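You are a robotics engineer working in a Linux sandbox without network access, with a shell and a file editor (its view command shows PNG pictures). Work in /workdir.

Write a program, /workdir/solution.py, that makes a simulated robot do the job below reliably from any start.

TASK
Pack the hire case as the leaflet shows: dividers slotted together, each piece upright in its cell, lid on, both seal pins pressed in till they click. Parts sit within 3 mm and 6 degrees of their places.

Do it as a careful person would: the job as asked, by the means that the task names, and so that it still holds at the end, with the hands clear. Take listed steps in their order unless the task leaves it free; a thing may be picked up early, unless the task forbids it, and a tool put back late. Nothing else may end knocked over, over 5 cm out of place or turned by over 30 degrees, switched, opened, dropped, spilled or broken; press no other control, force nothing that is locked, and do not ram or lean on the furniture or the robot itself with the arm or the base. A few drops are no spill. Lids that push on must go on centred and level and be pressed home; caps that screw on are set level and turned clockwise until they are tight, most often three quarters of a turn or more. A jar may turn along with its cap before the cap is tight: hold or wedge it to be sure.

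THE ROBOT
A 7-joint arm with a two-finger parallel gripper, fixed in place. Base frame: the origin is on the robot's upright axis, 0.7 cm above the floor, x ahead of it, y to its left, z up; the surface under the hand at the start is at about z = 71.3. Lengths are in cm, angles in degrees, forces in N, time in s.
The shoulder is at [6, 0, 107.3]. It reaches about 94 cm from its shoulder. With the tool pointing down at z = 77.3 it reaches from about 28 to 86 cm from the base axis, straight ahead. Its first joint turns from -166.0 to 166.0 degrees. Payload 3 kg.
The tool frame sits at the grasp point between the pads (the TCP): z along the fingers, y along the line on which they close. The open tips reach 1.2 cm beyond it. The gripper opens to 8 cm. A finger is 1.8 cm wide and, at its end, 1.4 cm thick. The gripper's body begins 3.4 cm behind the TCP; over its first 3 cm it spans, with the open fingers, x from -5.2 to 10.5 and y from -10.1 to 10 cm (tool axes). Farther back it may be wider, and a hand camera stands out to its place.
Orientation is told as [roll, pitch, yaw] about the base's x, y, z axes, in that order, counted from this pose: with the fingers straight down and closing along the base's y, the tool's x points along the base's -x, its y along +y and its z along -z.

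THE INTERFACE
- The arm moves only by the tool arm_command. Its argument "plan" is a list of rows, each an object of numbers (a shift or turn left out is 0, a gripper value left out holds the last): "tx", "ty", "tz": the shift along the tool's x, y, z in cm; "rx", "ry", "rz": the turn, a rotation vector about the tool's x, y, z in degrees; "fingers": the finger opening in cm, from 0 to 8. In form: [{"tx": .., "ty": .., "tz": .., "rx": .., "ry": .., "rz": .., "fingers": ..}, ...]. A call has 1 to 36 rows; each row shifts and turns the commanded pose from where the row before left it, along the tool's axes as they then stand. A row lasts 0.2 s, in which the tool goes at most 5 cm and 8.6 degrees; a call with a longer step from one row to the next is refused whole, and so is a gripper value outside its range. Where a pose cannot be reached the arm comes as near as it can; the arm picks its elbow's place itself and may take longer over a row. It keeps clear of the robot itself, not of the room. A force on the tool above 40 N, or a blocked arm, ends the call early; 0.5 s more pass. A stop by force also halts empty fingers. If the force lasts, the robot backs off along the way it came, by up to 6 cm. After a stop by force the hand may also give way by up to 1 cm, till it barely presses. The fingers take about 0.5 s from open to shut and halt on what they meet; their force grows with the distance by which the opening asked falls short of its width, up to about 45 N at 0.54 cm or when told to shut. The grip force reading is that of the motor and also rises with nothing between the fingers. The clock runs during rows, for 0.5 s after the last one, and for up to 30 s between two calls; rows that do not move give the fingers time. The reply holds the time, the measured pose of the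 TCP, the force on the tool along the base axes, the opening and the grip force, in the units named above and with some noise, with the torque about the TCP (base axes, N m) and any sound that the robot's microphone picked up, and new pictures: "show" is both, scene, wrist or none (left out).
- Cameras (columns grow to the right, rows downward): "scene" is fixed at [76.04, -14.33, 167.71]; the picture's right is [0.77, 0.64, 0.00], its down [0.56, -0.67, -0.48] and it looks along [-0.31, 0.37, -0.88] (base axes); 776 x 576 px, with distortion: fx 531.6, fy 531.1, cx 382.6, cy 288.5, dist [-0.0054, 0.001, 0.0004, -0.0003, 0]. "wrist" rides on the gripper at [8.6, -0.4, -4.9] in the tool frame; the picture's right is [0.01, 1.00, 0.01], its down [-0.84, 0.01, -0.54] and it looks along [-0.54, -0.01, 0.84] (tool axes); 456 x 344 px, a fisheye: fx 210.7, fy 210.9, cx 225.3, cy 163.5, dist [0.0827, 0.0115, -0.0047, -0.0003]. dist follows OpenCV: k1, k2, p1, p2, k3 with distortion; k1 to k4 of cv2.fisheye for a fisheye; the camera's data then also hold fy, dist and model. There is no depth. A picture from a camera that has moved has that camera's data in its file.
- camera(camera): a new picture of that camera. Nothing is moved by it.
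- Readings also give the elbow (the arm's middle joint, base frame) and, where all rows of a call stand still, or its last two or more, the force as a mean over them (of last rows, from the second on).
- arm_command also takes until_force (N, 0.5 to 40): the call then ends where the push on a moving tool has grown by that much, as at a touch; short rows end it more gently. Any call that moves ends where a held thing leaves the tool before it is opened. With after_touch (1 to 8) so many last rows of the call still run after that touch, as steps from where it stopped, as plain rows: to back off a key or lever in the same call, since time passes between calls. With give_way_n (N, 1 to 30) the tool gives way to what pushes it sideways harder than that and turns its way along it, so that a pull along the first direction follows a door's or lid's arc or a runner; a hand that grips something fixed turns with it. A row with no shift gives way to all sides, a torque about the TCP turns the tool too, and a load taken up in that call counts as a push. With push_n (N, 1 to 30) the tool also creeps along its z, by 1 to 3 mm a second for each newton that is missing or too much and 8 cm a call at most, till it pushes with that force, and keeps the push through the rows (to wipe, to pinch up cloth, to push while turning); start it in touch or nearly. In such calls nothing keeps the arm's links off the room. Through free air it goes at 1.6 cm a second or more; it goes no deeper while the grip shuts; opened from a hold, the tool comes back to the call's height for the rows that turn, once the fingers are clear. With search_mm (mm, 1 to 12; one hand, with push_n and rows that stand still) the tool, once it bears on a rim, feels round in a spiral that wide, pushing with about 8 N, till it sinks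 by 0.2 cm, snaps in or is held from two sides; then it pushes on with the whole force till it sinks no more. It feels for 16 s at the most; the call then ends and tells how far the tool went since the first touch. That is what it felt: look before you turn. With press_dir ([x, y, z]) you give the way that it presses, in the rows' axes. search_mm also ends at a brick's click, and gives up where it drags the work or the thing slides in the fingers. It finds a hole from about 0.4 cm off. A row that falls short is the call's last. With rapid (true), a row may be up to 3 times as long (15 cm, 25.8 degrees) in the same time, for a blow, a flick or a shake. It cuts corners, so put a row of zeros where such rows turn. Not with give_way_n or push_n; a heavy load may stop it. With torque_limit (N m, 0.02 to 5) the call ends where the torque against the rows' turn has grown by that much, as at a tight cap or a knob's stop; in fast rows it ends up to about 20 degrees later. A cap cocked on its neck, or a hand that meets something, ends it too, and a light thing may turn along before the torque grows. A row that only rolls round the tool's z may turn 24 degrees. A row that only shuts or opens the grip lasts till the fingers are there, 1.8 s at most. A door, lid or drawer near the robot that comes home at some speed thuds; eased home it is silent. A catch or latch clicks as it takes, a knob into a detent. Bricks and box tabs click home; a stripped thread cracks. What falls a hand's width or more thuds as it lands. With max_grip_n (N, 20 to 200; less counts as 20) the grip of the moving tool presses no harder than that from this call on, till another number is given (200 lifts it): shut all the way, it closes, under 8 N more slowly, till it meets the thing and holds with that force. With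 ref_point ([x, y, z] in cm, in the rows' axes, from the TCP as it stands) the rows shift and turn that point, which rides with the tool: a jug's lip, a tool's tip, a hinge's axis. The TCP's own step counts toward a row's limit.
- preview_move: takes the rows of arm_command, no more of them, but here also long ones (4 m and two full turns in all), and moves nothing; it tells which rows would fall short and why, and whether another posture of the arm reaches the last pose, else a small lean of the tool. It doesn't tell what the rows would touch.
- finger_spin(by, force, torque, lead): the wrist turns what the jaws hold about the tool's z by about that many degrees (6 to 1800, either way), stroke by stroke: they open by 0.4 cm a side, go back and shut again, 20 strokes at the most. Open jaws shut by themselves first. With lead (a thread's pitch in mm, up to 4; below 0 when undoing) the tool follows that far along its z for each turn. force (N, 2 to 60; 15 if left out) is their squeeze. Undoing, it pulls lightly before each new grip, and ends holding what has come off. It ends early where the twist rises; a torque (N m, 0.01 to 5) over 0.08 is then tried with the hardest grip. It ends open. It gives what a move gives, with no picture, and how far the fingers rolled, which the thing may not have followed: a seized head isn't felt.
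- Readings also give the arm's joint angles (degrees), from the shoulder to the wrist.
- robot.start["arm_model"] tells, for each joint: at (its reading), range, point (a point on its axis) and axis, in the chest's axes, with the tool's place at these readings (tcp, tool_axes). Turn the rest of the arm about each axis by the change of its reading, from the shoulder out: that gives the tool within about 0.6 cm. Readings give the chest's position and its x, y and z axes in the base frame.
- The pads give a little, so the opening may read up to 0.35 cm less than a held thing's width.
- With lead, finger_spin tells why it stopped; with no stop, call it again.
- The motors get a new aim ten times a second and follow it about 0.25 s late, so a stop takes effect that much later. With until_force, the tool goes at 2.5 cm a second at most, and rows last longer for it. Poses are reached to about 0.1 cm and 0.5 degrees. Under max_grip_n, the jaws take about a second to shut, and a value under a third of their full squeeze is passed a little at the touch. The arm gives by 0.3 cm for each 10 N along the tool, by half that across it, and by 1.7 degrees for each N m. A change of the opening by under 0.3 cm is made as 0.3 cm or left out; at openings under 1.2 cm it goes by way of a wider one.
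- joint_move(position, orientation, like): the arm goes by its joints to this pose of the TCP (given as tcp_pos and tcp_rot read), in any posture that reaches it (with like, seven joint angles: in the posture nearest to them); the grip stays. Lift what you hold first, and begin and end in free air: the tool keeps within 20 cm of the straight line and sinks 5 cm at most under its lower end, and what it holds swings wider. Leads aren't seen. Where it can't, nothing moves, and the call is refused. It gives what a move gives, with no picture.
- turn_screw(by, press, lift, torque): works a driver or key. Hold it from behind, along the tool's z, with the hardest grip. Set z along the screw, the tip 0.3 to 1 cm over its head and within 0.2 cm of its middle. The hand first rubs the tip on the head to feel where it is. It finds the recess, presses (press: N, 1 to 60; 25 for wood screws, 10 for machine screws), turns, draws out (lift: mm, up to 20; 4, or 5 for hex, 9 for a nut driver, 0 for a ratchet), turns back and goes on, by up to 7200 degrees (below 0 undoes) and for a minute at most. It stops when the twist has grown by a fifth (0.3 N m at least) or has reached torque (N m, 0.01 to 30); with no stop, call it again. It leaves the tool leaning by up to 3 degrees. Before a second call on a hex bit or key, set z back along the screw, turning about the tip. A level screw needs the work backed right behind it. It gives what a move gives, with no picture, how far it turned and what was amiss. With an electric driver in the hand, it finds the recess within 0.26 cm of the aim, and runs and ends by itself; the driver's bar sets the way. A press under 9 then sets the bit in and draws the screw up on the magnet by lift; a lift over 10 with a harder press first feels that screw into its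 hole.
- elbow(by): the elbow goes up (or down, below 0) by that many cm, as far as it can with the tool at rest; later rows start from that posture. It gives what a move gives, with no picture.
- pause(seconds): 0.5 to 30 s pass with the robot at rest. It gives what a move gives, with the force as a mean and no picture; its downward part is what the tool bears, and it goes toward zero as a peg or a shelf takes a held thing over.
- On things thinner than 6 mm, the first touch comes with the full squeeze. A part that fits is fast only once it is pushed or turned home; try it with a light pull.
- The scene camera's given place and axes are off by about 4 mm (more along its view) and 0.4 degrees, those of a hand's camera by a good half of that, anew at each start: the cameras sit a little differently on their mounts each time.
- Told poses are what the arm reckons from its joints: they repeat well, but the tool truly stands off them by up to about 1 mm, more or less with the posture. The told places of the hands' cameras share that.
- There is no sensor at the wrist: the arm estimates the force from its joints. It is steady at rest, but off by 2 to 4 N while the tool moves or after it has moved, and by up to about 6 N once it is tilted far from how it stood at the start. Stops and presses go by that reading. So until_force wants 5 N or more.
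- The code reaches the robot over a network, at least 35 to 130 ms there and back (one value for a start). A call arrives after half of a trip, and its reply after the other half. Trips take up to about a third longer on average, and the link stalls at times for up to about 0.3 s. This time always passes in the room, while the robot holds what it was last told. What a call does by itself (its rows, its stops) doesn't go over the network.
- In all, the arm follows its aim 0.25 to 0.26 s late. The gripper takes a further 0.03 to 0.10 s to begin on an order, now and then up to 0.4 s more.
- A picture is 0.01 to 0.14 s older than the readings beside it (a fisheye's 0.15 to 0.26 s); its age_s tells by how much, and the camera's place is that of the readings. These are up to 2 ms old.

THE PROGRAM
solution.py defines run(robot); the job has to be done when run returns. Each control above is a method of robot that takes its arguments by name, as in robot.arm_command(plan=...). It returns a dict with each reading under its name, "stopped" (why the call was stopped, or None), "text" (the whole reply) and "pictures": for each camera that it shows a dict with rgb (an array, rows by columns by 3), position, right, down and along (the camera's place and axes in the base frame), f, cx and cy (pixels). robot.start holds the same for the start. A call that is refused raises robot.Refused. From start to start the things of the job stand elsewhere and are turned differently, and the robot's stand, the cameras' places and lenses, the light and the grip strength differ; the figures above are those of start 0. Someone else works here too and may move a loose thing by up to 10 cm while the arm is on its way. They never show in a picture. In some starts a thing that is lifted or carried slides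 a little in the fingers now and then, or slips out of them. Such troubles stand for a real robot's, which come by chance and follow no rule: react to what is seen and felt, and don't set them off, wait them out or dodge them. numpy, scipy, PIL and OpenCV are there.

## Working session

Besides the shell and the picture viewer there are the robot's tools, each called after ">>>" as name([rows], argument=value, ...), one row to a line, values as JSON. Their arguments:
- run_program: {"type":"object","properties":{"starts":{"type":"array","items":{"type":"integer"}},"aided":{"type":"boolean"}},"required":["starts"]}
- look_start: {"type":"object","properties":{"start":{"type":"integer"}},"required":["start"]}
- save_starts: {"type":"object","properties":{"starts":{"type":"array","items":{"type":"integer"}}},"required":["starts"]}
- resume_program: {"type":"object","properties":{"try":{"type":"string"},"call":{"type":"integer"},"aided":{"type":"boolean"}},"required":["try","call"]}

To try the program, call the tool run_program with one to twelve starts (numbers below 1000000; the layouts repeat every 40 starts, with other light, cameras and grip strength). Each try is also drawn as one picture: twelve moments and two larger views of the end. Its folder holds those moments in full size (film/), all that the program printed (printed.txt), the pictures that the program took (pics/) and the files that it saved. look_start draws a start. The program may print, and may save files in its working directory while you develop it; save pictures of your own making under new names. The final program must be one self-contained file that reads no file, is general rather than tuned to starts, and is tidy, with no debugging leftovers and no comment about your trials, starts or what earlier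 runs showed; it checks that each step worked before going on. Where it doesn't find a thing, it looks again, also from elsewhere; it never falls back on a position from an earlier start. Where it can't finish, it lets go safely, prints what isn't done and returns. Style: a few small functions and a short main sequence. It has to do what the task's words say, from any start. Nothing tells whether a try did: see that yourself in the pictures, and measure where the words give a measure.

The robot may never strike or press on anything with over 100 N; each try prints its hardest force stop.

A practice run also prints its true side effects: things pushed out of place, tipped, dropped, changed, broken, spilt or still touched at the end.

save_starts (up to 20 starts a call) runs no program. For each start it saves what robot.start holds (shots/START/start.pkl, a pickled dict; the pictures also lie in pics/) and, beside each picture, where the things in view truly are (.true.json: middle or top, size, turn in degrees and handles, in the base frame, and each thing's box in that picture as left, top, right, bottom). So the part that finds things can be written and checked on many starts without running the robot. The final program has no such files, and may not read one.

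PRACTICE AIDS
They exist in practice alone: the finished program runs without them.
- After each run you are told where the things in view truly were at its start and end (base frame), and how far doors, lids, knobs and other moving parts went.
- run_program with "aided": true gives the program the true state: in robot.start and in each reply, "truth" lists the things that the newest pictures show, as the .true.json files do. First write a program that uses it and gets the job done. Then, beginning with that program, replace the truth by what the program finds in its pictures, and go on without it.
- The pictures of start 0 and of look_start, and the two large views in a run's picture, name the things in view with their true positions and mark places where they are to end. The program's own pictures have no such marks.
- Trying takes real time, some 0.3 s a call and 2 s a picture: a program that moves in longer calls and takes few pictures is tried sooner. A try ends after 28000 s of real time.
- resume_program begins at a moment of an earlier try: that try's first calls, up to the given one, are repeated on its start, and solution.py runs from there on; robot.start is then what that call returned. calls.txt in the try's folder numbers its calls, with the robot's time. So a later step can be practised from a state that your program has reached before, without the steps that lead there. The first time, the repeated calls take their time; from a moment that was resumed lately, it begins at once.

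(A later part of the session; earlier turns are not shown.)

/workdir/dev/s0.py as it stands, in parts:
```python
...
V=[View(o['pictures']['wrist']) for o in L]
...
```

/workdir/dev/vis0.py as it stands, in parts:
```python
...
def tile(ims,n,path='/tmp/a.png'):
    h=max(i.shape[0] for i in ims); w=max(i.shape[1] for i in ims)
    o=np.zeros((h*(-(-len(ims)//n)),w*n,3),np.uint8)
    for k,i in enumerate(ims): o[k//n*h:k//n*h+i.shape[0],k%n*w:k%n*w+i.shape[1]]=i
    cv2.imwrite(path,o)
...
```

View /tmp/a.png

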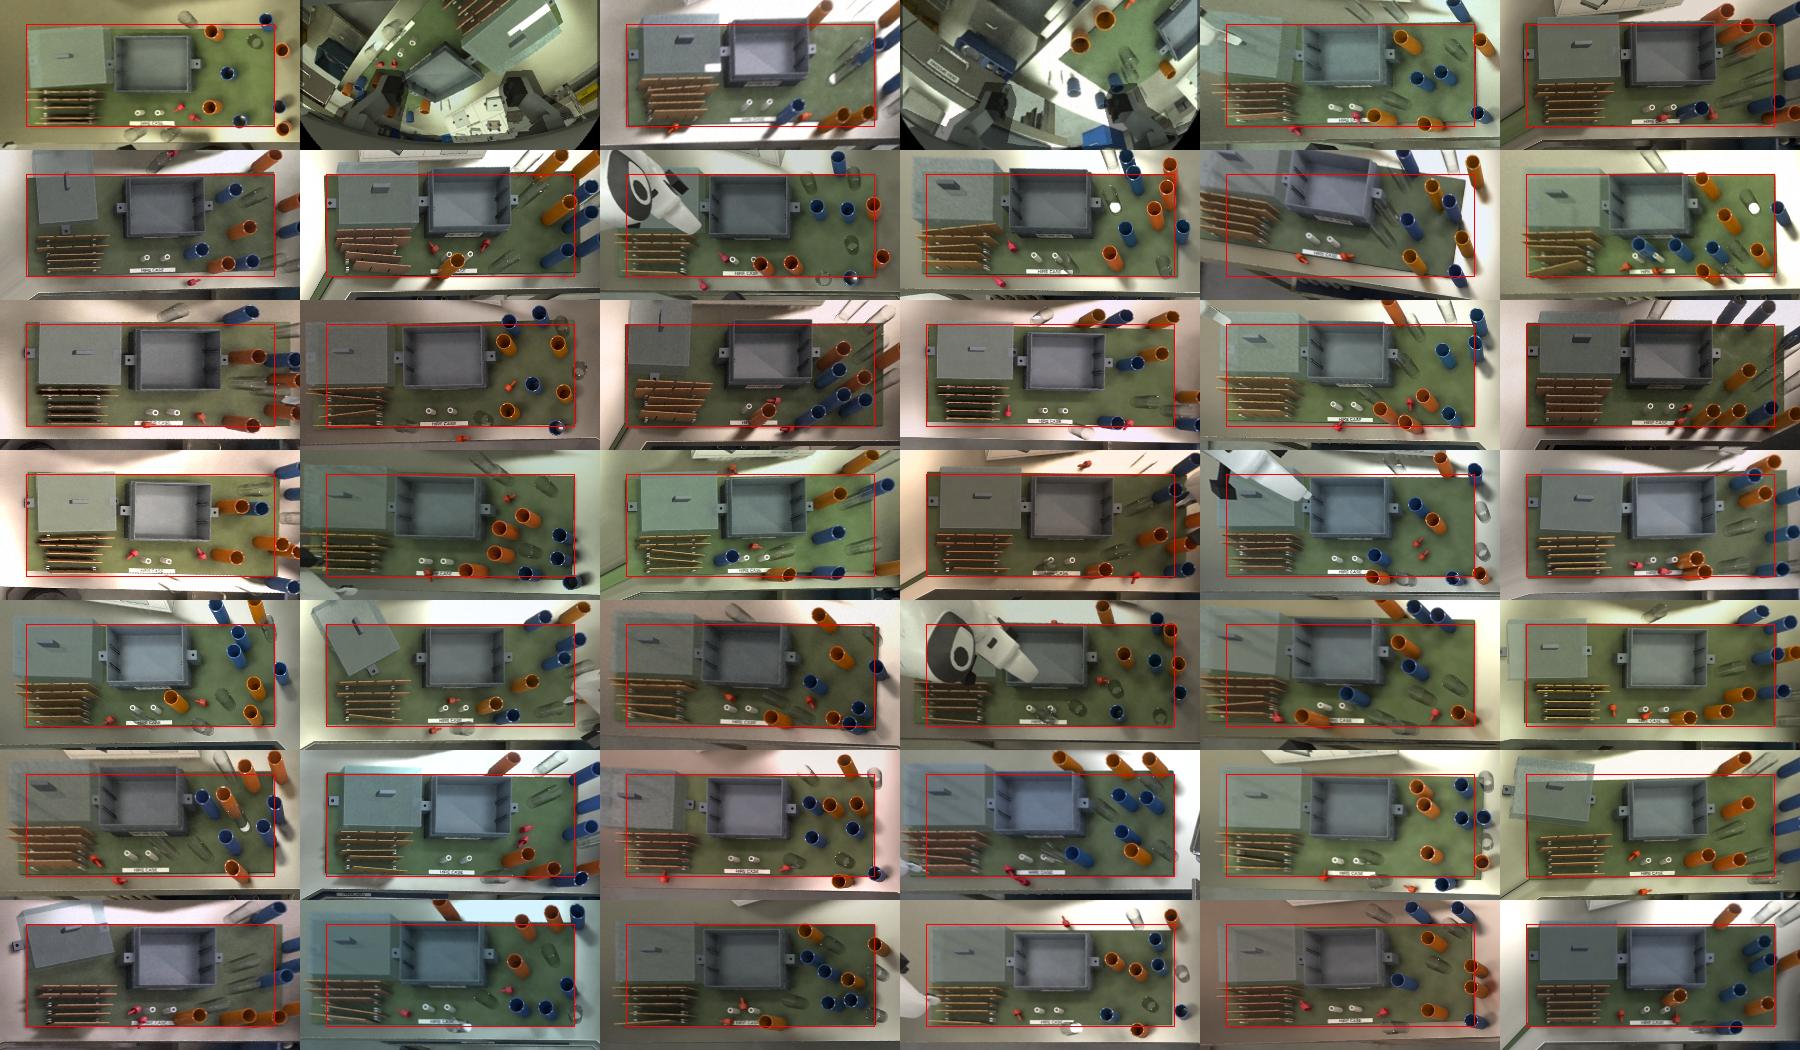

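```bash
cd /workdir && ls && cat src/a_base.py
```

```text
__pycache__
dev
pics
runs
shots
sol.py
solution.py
src
start0
"""Packs the hire case: dividers, twelve pieces, the lid and both seal pins.

Lengths are in cm and angles in degrees. The parts' sizes are nominal ones; they are
multiplied by a scale that is measured on the case.
"""
from dataclasses import dataclass, field, replace
from itertools import product

import cv2
import numpy as np
from scipy import ndimage
from scipy.optimize import least_squares
from scipy.spatial.transform import Rotation

X, Y, Z = np.eye(3)

# The robot.
DOWN = np.diag([-1.0, 1.0, -1.0])
SHOULDER = np.array([6.0, 0.0, 107.3])
WRIST_BEHIND, WRIST_ASIDE, WRIST_REACH = 20.7, 8.8, (21.5, 71.3)
YAW_RANGE = (-108.0, 198.0)     # of the hand, against the arm's heading
TIP, FINGER_WIDTH, FINGER_THICKNESS = 1.2, 1.8, 1.4

# The parts. The case's frame lies on the mat under its middle, with x along the case.
MAT_SIZE, MAT_THICKNESS = np.array([82.8, 33.7]), 0.6
CELL, WALL, FLOOR = 6.0, 0.3, 0.3
RIM = np.array([12.15, 9.15, 4.4])
LEDGE = np.array([12.75, 9.75, 3.2])
LUG = np.array([15.8, 1.5, 3.2])
HOLE_X, HOLE_RADIUS = 14.65, 0.4


class Trouble(Exception):
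    """A step didn't work out."""


# ---------------------------------------------------------------- geometry

def unit(v):
    return v / np.maximum(np.linalg.norm(v, axis=-1, keepdims=True), 1e-9)


def norm(v):
    return np.linalg.norm(v, axis=-1)


def flat(v):
    return v * [1.0, 1.0, 0.0]


def turn(vector):
    """The matrix of a rotation vector."""
    return cv2.Rodrigues(np.radians(np.asarray(vector, float)))[0]


def turn_vector(matrix):
    return Rotation.from_matrix(matrix).as_rotvec(degrees=True)


def swing(a, b):
    """The shortest rotation vector that takes direction a to direction b."""
    axis = np.cross(a, b)
    return unit(axis) * np.degrees(np.arctan2(norm(axis), a @ b))


def heading(v):
    return np.degrees(np.arctan2(v[1], v[0]))


def towards(yaw):
    return turn(yaw * Z)[:, 0]


def wrap(angle, period=360.0):
    return (angle + period / 2) % period - period / 2


@dataclass
class Pose:
    """A place and axes; pose @ pose composes, pose(points) maps points out of the frame."""
    p: np.ndarray
    R: np.ndarray = field(default_factory=lambda: np.eye(3))

    def __call__(self, points):
        return self.p + np.asarray(points) @ self.R.T

    def __matmul__(self, other):
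        return Pose(self(other.p), self.R @ other.R)

    def local(self, points):
        return (points - self.p) @ self.R

    def inverse(self):
        return Pose(-self.p @ self.R, self.R.T)

    def shifted(self, by):
        return Pose(self.p + by, self.R)

    def nudged(self, step):
        """Shifted by step[:3] and turned by step[3:6], in its own axes."""
        return self @ Pose(np.asarray(step[:3], float), turn(step[3:6]))

    @property
    def yaw(self):
        return heading(self.R[:, 0])


def grid(xs, ys, z=0.0):
    """Points on a level plane, as rows (y) by columns (x) by 3."""
    x, y = np.meshgrid(xs, ys)
    return np.stack([x, y, np.full(x.shape, z)], -1)


# ---------------------------------------------------------------- pictures

def sample(image, pixels):
    """The image's values at pixels of any shape, interpolated."""
    spots = pixels.reshape(-1, 2).astype(np.float32)
    padded = np.pad(spots, ((0, -len(spots) % 512 or 512), (0, 0))).reshape(-1, 512, 2)
    values = cv2.remap(image, padded, None, cv2.INTER_LINEAR, borderMode=cv2.BORDER_REPLICATE)
    values = values.reshape((-1,) + image.shape[2:])[:len(spots)]
    return values.reshape(pixels.shape[:-1] + image.shape[2:])


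class View:
    """A picture with its camera. Colours are logarithms, so that light only adds to them."""

    def __init__(self, picture, mount=None, tool=None, opening=None):
        self.data, self.tool = picture, tool
        self.mount = np.zeros(6) if mount is None else mount
        axes = np.array([picture["right"], picture["down"], picture["along"]]).T
        self.told = Pose(np.array(picture["position"]), Rotation.from_matrix(axes).as_matrix())
        self.colour = cv2.GaussianBlur(np.log(picture["rgb"].astype(np.float32) + 12), (0, 0), 0.6)
        self.clear = self._clear_pixels(opening)

    @property
    def camera(self):
        return self.told.nudged(self.mount)

    def project(self, points):
        x, y, z = np.moveaxis(self.camera.local(points), -1, 0)
        data, k = self.data, self.data["dist"]
        r = np.hypot(x, y) + 1e-9
        if data["model"] == "fisheye":
            t = np.minimum(np.arctan2(r, z), 1.5)
            gain = t * np.polyval([k[3], k[2], k[1], k[0], 1], t * t) / r
        else:
            t = np.minimum(r / np.maximum(z, 1e-3), 1.5)
            gain = t * np.polyval([k[4], k[1], k[0], 1], t * t) / r
        return np.stack([data["f"] * gain * x + data["cx"], data["fy"] * gain * y + data["cy"]], -1)

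    def shows(self, pixels):
        return sample(self.clear, pixels) > 0.99

    def blot(self, mask, points):
        """Zeroes the mask where the convex hull of the points appears."""
        hull = cv2.convexHull(np.round(self.project(points)).astype(np.int32))
        cv2.fillConvexPoly(mask, hull, 0)

    def _clear_pixels(self, opening):
        """1 where the picture shows the room: not its border, its black corners or the hand."""
        dark = cv2.blur(self.data["rgb"].max(2), (5, 5)) < 12
        patches = ndimage.label(dark)[0]
        corners = patches[[0, 0, -1, -1], [0, -1, 0, -1]]
        mask = np.float32(~(dark & np.isin(patches, corners)))
        if self.tool is not None:
            for solid in hand_solids(opening):
                self.blot(mask, self.tool(solid))
        return cv2.erode(mask, np.ones((9, 9)), borderValue=0)


def box_corners(xs, ys, zs):
    return np.array(list(product(xs, ys, zs)), float)


def hand_solids(opening):
    """Convex pieces of the fingers and of the palm, in the tool's frame."""
    solids = [box_corners((-2.4, 2.4), (y, y + 2), (-3.4, -7)) for y in range(-10, 10, 2)]
    for side in (-1, 1):
        inner = opening / 2 - 0.1
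        tip = box_corners((-1, 1), side * (inner + np.array([0, 1.7])), (TIP, -0.9))
        root = box_corners((-1.2, 1.2), side * (inner + np.array([0, 2.9])), (-2.4, -3.8))
        solids += [tip, np.vstack([tip[1::2], root])]
    return solids


# ---------------------------------------------------------------- the arm

def hand(yaw, pitch=0.0):
    """The tool's axes with the camera facing yaw; pitch raises the camera's side."""
    return turn(yaw * Z) @ turn(pitch * Y) @ DOWN


def outward(point):
    return heading(point - SHOULDER)


def polar(pose):
    """A tool pose as heading, radius, height, the hand's own yaw and its lean."""
    azimuth = outward(pose.p)
    axes = turn(-azimuth * Z) @ pose.R
    lean = swing(-Z, axes[:, 2])
    middle = np.mean(YAW_RANGE)
    yaw = wrap(heading(-(turn(-lean) @ axes)[:, 0]) - middle) + middle
    return np.array([azimuth, norm(flat(pose.p - SHOULDER)), pose.p[2], yaw, *lean[:2]])


def from_polar(values):
    azimuth, radius, height, yaw, *lean = values
    return Pose(flat(SHOULDER) + radius * towards(azimuth) + height * Z,
                turn(azimuth * Z) @ turn([*lean, 0]) @ hand(yaw))


def stretch(pose):
    """The distance from the shoulder to the wrist."""
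    along = pose.R[:, 2]
    behind = pose.p - WRIST_BEHIND * along - SHOULDER
    return norm(behind - WRIST_ASIDE * unit(behind - (behind @ along) * along))


def reachable(pose):
    return (WRIST_REACH[0] < stretch(pose) < WRIST_REACH[1]
            and YAW_RANGE[0] < polar(pose)[3] < YAW_RANGE[1])


def within_reach(pose):
    """The pose, moved towards or away from the robot as far as the arm's length asks."""
    out = towards(outward(pose.p))
    for _ in range(60):
        excess = stretch(pose) - np.clip(stretch(pose), *WRIST_REACH)
        if abs(excess) < 0.01:
            break
        pose = pose.shifted(-excess * out)
    return pose


def straight(start, end, step):
    """Poses along a straight line, one for each row."""
    spin = turn_vector(start.R.T @ end.R)
    count = int(max(norm(end.p - start.p) / step, norm(spin) / min(8.0, 8 * step))) + 1
    return [Pose(start.p + t * (end.p - start.p), start.R @ turn(t * spin))
            for t in np.arange(1, count + 1) / count]


def sweep(start, end):
    """Poses on an arc round the robot, on which the last joint stays in its range."""
    a, b = polar(start), polar(end)
    change = b - a
    way = norm([np.radians(change[0]) * max(a[1], b[1]), change[1], change[2]])
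    spin = abs(change[0] + change[3]) + norm(change[4:])
    count = int(max(way / 4.4, spin / 7.8)) + 1
    knots = [within_reach(from_polar(a + change * i / count)) for i in range(1, count)]
    return [pose for p, q in zip([start] + knots, knots + [end]) for pose in straight(p, q, 4.9)]


class Arm:
    """Moves the tool by absolute poses and keeps the latest readings."""

    def __init__(self, robot):
        self.robot = robot
        self.mount = np.zeros(6)        # correction of the hand camera's told pose
        self._read(robot.start)
        self.aim = self.pose
        self.eye = self.pose.local(np.array(robot.start["pictures"]["wrist"]["position"]))

    def _read(self, reply):
        self.reply, self.opening = reply, reply["width"]
        turned = Rotation.from_euler("xyz", reply["tcp_rot"], degrees=True).as_matrix()
        self.pose = Pose(np.array(reply["tcp_pos"], float), turned @ DOWN)

    def follow(self, poses, fingers=None, show="none", **options):
        """Runs through the poses. Returns whether it got to the last one."""
        for first in range(0, len(poses), 36):
            rows = []
            for pose in poses[first:first + 36]:
                step = self.aim.inverse() @ pose
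                values = map(float, [*step.p, *turn_vector(step.R)])
                rows.append(dict(zip(("tx", "ty", "tz", "rx", "ry", "rz"), values)))
                self.aim = pose
            if fingers is not None:
                rows[0]["fingers"] = float(np.clip(fingers, 0, 8))
            last = first + 36 >= len(poses)
            self._read(self.robot.arm_command(plan=rows, show=show if last else "none", **options))
            if self.reply["stopped"] or "out of reach" in self.reply["text"]:
                self.aim = self.pose
                return False
        return True

    def line(self, pose, step=4.5, **options):
        return self.follow(straight(self.aim, pose, step), **options)

    def route(self, pose, height):
        """Poses that lead up to the height, across and down to the pose."""
        up = within_reach(self.aim.shifted(max(height - self.aim.p[2], 0) * Z))
        over = within_reach(pose.shifted(max(height - pose.p[2], 0) * Z))
        return straight(self.aim, up, 3.0) + sweep(up, over) + straight(over, pose, 2.5)

    def travel(self, pose, height, **options):
        if not self.follow(self.route(pose, height), **options):
            raise Trouble(self.reply["stopped"] or "a pose is out of reach")

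    def look(self, pose, height, **options):
        """Travels to the pose and returns the hand camera's view from there."""
        if not self.follow(self.route(pose, height) + [pose], show="wrist", **options):
            raise Trouble(self.reply["stopped"] or "a pose is out of reach")
        return View(self.reply["pictures"]["wrist"], self.mount, self.pose, self.opening)

    def camera_at(self, point, yaw, pitch):
        """The tool's pose that puts the hand camera at the point."""
        axes = hand(yaw, pitch)
        return Pose(point - axes @ self.eye, axes)

    def vantage(self, target, distance, yaws=(0, 40, -40), slant=10):
        """A reachable pose whose camera looks down on the target, as near to the slant as can be."""
        for extra, yaw, ahead in product((0, 8, -8, 16, -16, 24, 32, 40), yaws, (28, 38, 18)):
            facing = outward(target) + yaw
            ray = turn(facing * Z) @ turn(-(slant + extra) * Y) @ -Z
            pose = self.camera_at(target - distance * ray, facing, ahead - slant - extra)
            if reachable(pose):
                return pose
        return within_reach(Pose(target + distance * Z / 2, hand(outward(target), -15)))
```

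```bash
cd /workdir && cat src/b_case.py && cat dev/mk.sh && cat dev/vis0.py && cat dev/s0.py && ls runs runs/*
```

```text
# ---------------------------------------------------------------- finding the mat and the case

GREEN = np.array([-0.4, 1.0, -0.6], np.float32)


def plan_view(views, points, feature):
    """A feature of the colours at the points, averaged over the views that show them."""
    total, weight = 0.0, 0.0
    for view in views:
        pixels = view.project(points)
        shown = view.shows(pixels)
        if shown.any():
            values = feature(sample(cv2.blur(view.colour, (3, 3)), pixels), shown)
            total, weight = total + values * shown, weight + shown
    return np.float32(total / np.maximum(weight, 1) + np.zeros(points.shape[:-1]))


def greenness(colours, shown):
    """1 on the mat and -1 on the grey things around it."""
    green = colours @ GREEN
    grey, full = np.percentile(green[shown], [40, 96])
    return np.clip(4 * (green - grey) / max(full - grey, 0.05) - 2, -1, 1)


def match_shape(image, points, shape, reach, yaws):
    """Slides and turns the weights shape(x, y) over a plan view: the best score and pose."""
    step = norm(points[0, 1] - points[0, 0])
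    offsets = np.arange(-int(reach / step), int(reach / step) + 1) * step
    best = (-np.inf, None)
    for yaw in yaws:
        x, y, _ = np.moveaxis(grid(offsets, offsets) @ turn(yaw * Z), -1, 0)
        weights = np.float32(shape(x, y))
        scores = cv2.filter2D(image, -1, weights / np.abs(weights).sum(), borderType=cv2.BORDER_CONSTANT)
        at = np.unravel_index(scores.argmax(), scores.shape)
        if scores[at] > best[0]:
            best = (scores[at], Pose(points[at], turn(yaw * Z)))
    return best


def outside(x, y, half):
    """How far points lie outside a rectangle round the origin; below 0 within it."""
    dx, dy = np.abs(x) - half[0], np.abs(y) - half[1]
    return np.hypot(np.maximum(dx, 0), np.maximum(dy, 0)) + np.minimum(np.maximum(dx, dy), 0)


def facing_away(pose):
    """The pose or its half turn, whichever has its y pointing away from the robot."""
    return pose if pose.R[:, 1] @ (pose.p - SHOULDER) > 0 else pose.nudged([0, 0, 0, 0, 0, 180])


def spot_mat(views, height):
    """The rough pose of the green mat, or None."""
    def shape(x, y):
        out = outside(x, y, MAT_SIZE / 2)
        return np.where(out < 0, 0.3 + 0.7 * (out > -5), -1.0 * (out < 6))

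    points = grid(np.arange(-35, 115.0), np.arange(-85, 110.0), height)
    score, pose = match_shape(plan_view(views, points, greenness), points, shape, 54, range(0, 180, 3))
    return facing_away(pose) if score > 0.15 else None
#!/bin/bash
# mk.sh [extra files] : builds sol.py and solution.py
cd /workdir; cat src/*.py > sol.py; cat sol.py "$@" > solution.py; python3 -m py_compile solution.py
import numpy as np, pickle, cv2
from scipy.spatial.transform import Rotation as Rot
from scipy.optimize import least_squares
from scipy import ndimage as ndi
Z=np.array([0,0,1.])
class View:
    mount=np.zeros(7)
    def __init__(s,p):
        s.p=p; s.rgb=p['rgb']; s.im=p['rgb'].astype(np.float32)
        s.R0=np.array([p['right'],p['down'],p['along']]).T; s.c0=np.array(p['position']); s.fish=p['model']=='fisheye'
        s.log=cv2.GaussianBlur(np.log(s.im+20),(0,0),0.6)
    def pose(s,m=None):
        m=View.mount if m is None else m
        if not s.fish: return s.c0,s.R0
        return s.c0+s.R0@m[:3], s.R0@Rot.from_rotvec(m[3:6],degrees=True).as_matrix()
    def project(s,P,m=None):
        c,R=s.pose(m); d=(P-c)@R; p=s.p;k=p['dist']
        m=View.mount if m is None else m
        if s.fish:
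            r=np.hypot(d[...,0],d[...,1])+1e-9; t=np.arctan2(r,d[...,2]); t2=t*t
            g=t*(1+t2*(k[0]+t2*(k[1]+t2*(k[2]+t2*k[3]))))/r*(1+m[6]/100)
            x,y=d[...,0]*g,d[...,1]*g
        else:
            x,y=d[...,0]/d[...,2],d[...,1]/d[...,2]; r=x*x+y*y; f=1+k[0]*r+k[1]*r*r
            x,y=x*f+2*k[2]*x*y+k[3]*(r+2*x*x),y*f+k[2]*(r+2*y*y)+2*k[3]*x*y
        return np.stack([p['f']*x+p['cx'],p['fy']*y+p['cy']],-1)
    def ortho(s,o,u,v,ur,vr,ppc,grid=1):
        U,V=np.meshgrid(np.arange(ur[0],ur[1],1/ppc),np.arange(vr[1],vr[0],-1/ppc))
        q=s.project(o+U[...,None]*u+V[...,None]*v).astype(np.float32)
        im=cv2.remap(s.rgb[...,::-1].copy(),q[...,0],q[...,1],cv2.INTER_CUBIC)
        if grid:
            for x in np.arange(np.ceil(ur[0]),ur[1],grid):
                for y in np.arange(np.ceil(vr[0]),vr[1],grid):
                    cv2.circle(im,(int(round((x-ur[0])*ppc)),int(round((vr[1]-y)*ppc))),1,(255,0,255),-1)
                cv2.putText(im,'%g'%x,(int((x-ur[0])*ppc)-6,12),0,.4,(0,255,255))
            for y in np.arange(np.ceil(vr[0]),vr[1],grid): cv2.putText(im,'%g'%y,(0,int((vr[1]-y)*ppc)+4),0,.4,(0,255,255))
        return im
def samp(im,q):
    sh=q.shape[:-1]; q=q.reshape(-1,q.shape[-2],2).astype(np.float32)
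    return cv2.remap(im,q[...,0],q[...,1],cv2.INTER_LINEAR,borderMode=cv2.BORDER_REPLICATE).reshape(sh+im.shape[2:])
def tile(ims,n,path='/tmp/a.png'):
    h=max(i.shape[0] for i in ims); w=max(i.shape[1] for i in ims)
    o=np.zeros((h*(-(-len(ims)//n)),w*n,3),np.uint8)
    for k,i in enumerate(ims): o[k//n*h:k//n*h+i.shape[0],k%n*w:k%n*w+i.shape[1]]=i
    cv2.imwrite(path,o)
def free(q):
    x,y=q[...,0],q[...,1]
    return (x>5)&(x<450)&(y>5)&(y<222)&(np.hypot(x-228,y-170)<250)|((abs(x-232)<68)&(y>5)&(y<300))
def seg(a,b,n):
    a,b=np.array(a,float),np.array(b,float); t=(np.arange(n)+.5)/n
    return a+t[:,None]*(b-a),np.tile((b-a)/np.linalg.norm(b-a),(n,1))
def circ(c,r,n):
    t=np.arange(n)*2*np.pi/n; e=np.c_[np.cos(t),np.sin(t),0*t]
    return c+r*e,np.c_[-e[:,1],e[:,0],0*t]
def cat(L): return np.vstack([l[0] for l in L]),np.vstack([l[1] for l in L])
def edges(v,P,T,span,m=None):
    q=v.project(P,m); t=v.project(P+.01*T,m)-q; t/=np.linalg.norm(t,axis=1)[:,None]; n=np.c_[t[:,1],-t[:,0]]
    s=np.arange(-span-.75,span+.76,.25)
    pr=np.mean([samp(v.log,q[:,None]+s[:,None]*n[:,None]+k*t[:,None]) for k in (-1,0,1)],0)
    g=np.linalg.norm(pr[:,4:]-pr[:,:-4],axis=2); g=ndi.gaussian_filter1d(g,1.2,axis=1); s=s[2:-2]
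    i=np.argmax(g[:,1:-1],1)+1; r=np.arange(len(q)); a,b,c=g[r,i-1],g[r,i],g[r,i+1]
    ok=(b>=a)&(b>=c)&(b>.08)&free(q)
    d=s[i]+.25*.5*(a-c)/np.minimum(a-2*b+c,-1e-9)*ok
    return q+d[:,None]*n,n,ok
import sys; sys.path.insert(0,'dev')
from vis0 import *
np.set_printoptions(precision=3,suppress=True,linewidth=200)
L=pickle.load(open('runs/004_start0/log.pkl','rb'))[1:]+pickle.load(open('runs/005_start0/log.pkl','rb'))[1:15]
V=[View(o['pictures']['wrist']) for o in L]
View.mount=np.array([-0.069,-0.048,-0.259,-0.032,0.177,-0.19,0])
h0,h1=np.array([34.16,42.076,71.92]),np.array([54.065,22.,71.92])
c=(h0+h1)/2;u=(h1-h0)/np.linalg.norm(h1-h0);v=np.cross(Z,u); B=np.array([u,v,Z])
runs:
003_start5
004_start0
005_start0
006_start0
007_start0

runs/003_start5:
pics

runs/004_start0:
calls.txt
film
film.png
log.pkl
pics
printed.txt
solution.py

runs/005_start0:
calls.txt
film
film.png
log.pkl
pics
printed.txt
solution.py

runs/006_start0:
calls.txt
film
film.png
log.pkl
pics
printed.txt
solution.py

runs/007_start0:
calls.txt
film
film.png
log.pkl
pics
printed.txt
solution.py
```

View /workdir/start0/pics/000_scene.png

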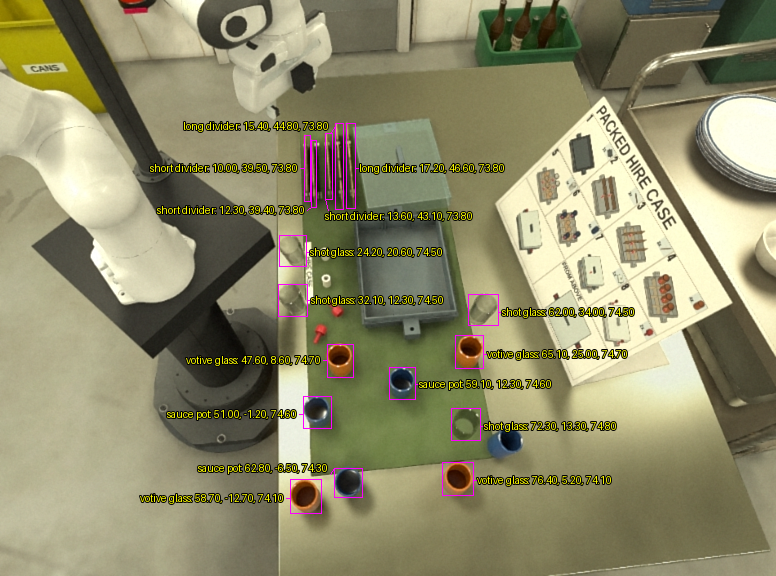

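```bash
cd /workdir && cat dev/lib0.py && python3 - <<'E'
import sys; sys.path.insert(0,'dev')
from s0 import *
ims=[cv2.putText(v.rgb[...,::-1].copy(),str(i),(10,30),0,1,(0,255,255),2) for i,v in enumerate(V)]
ims=[cv2.resize(i,None,fx=.72,fy=.72,interpolation=cv2.INTER_AREA) for i in ims]
tile(ims,6)
E
```

```text
import numpy as np, pickle, cv2
from scipy.spatial.transform import Rotation as Rot
np.set_printoptions(precision=2,suppress=True,linewidth=200)
DOWN=np.diag([-1.,1,-1])
Z=np.array([0,0,1.]);s=.965
h0,h1=np.array([34.16,42.076,71.92]),np.array([54.065,22.,71.92])
c=(h0+h1)/2;u=(h1-h0)/np.linalg.norm(h1-h0);v=np.cross(Z,u); yv=np.degrees(np.arctan2(v[1],v[0])); B=np.array([u,v,Z])
def W(*p): return c+np.array(p)@B
def rot(axis,deg): return Rot.from_rotvec(np.radians(deg)*np.asarray(axis,float)).as_matrix()
def ori(yaw,pitch=0,roll=0): return Rot.from_euler('xyz',[roll,pitch,yaw],degrees=True).as_matrix()@DOWN
class Arm:
    def __init__(s,robot):
        s.r=robot; s.log=[]; s.take(robot.start); s.ap,s.aR=s.p,s.R
    def take(s,o):
        s.o=o; s.p=np.array(o['tcp_pos']); s.R=Rot.from_euler('xyz',o['tcp_rot'],degrees=True).as_matrix()@DOWN
        if o.get('pictures'): s.log.append(o)
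        return o
    def move(s,p=None,R=None,fingers=None,step=4.5,hold=0,q=0,**kw):
        p=s.ap if p is None else np.asarray(p,float); R=s.aR if R is None else R
        rv=Rot.from_matrix(s.aR.T@R).as_rotvec(degrees=True)
        n=int(max(1,np.ceil(np.linalg.norm(p-s.ap)/step),np.ceil(np.linalg.norm(rv)/8)))
        rows=[];Rc=s.aR
        for i in range(n):
            t=Rc.T@(p-s.ap)/n
            row=dict(zip(['tx','ty','tz','rx','ry','rz'],map(float,[*t,*(rv/n)])))
            if fingers is not None: row['fingers']=fingers
            rows.append(row); Rc=Rc@Rot.from_rotvec(rv/n,degrees=True).as_matrix()
        rows+=[{'tx':0}]*hold
        o=s.take(s.r.arm_command(plan=rows,**kw))
        st=o['stopped'] or ''
        if "row's line" in st:
            d=p-s.ap; s.ap=s.ap+d*((s.p-s.ap)@d)/(d@d); st='touch'
        elif st or 'push_n' in kw: s.ap,s.aR=s.p,s.R
        else: s.ap,s.aR=p,R
        ex={k:x for k,x in o.items() if k not in s.r.start and 'allow' not in k}
        if not q or st or ex: print(o['clock'],B@(s.p-c),'err',s.p-s.ap,np.round(Rot.from_matrix(s.R@R.T).as_rotvec(degrees=True),1),'F',o['ft_force'],'w',o['width'],o['grasp_force'],st,ex or '')
        return o
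    def tr(s,name):
        t=[t for t in s.o['truth'] if name in t['name']]
        if not t: return print('  none')
        t=min(t,key=lambda t:np.linalg.norm(t['centre']-s.p)); d=t['centre']-c
        print('   TRUE',t['name'],B@d,t['yaw'],t['tilt'],'in hand',s.R.T@(t['centre']-s.p))
    def save(s):
        pickle.dump(s.log,open('log.pkl','wb')); print('.'+' '*2500+'.')
```

View /tmp/a.png

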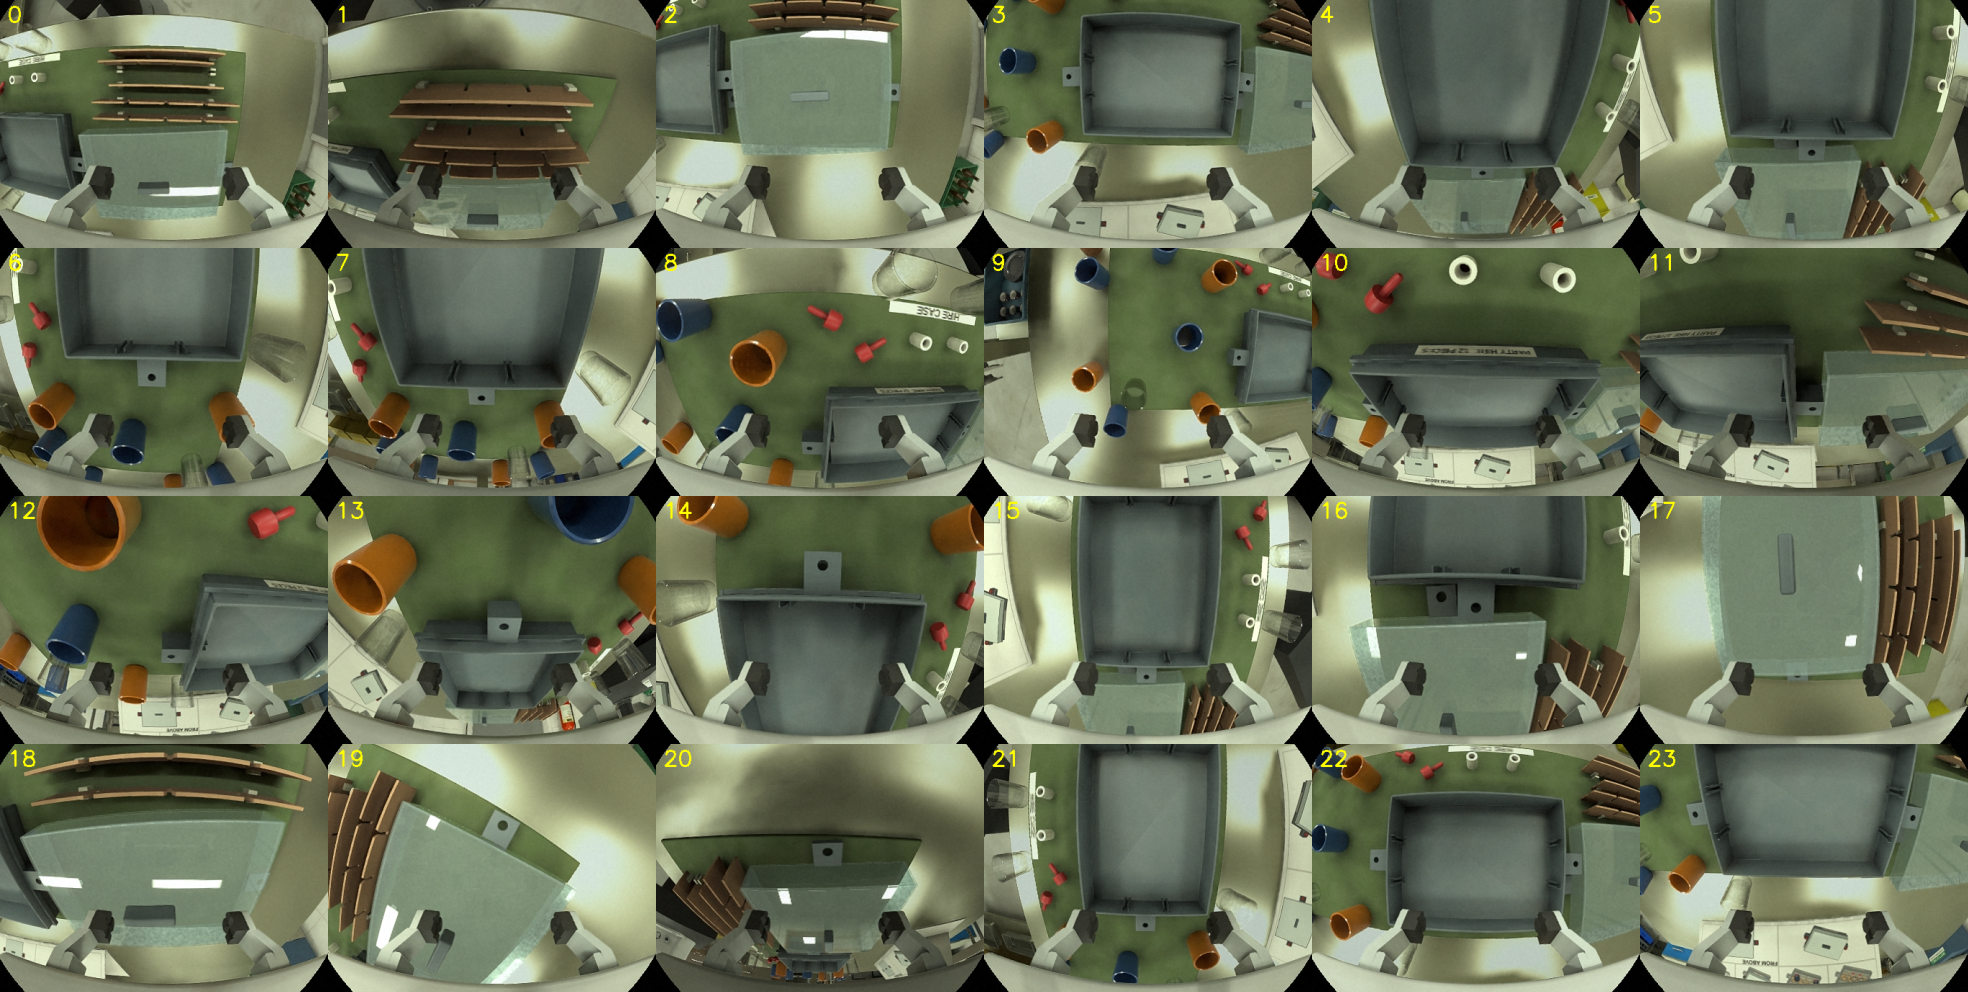

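```bash
cd /workdir && python3 - <<'E'
import sys; sys.path.insert(0,'dev')
from s0 import *
ims=[]
for i,(x,y) in [(10,(98,62)),(12,(378,38)),(8,(236,98)),(8,(298,140))]:
    im=V[i].rgb[...,::-1][max(y-38,0):y+38,x-45:x+45]
    ims.append(cv2.resize(im,None,fx=5,fy=5,interpolation=cv2.INTER_CUBIC))
for i,(x,y) in [(20,(238,150)),(19,(242,112)),(16,(205,140)),(18,(208,238))]:
    im=V[i].rgb[...,::-1][max(y-38,0):y+38,x-45:x+45]
    ims.append(cv2.resize(im,None,fx=5,fy=5,interpolation=cv2.INTER_CUBIC))
tile(ims,4)
E
```

```text
(no output)
```

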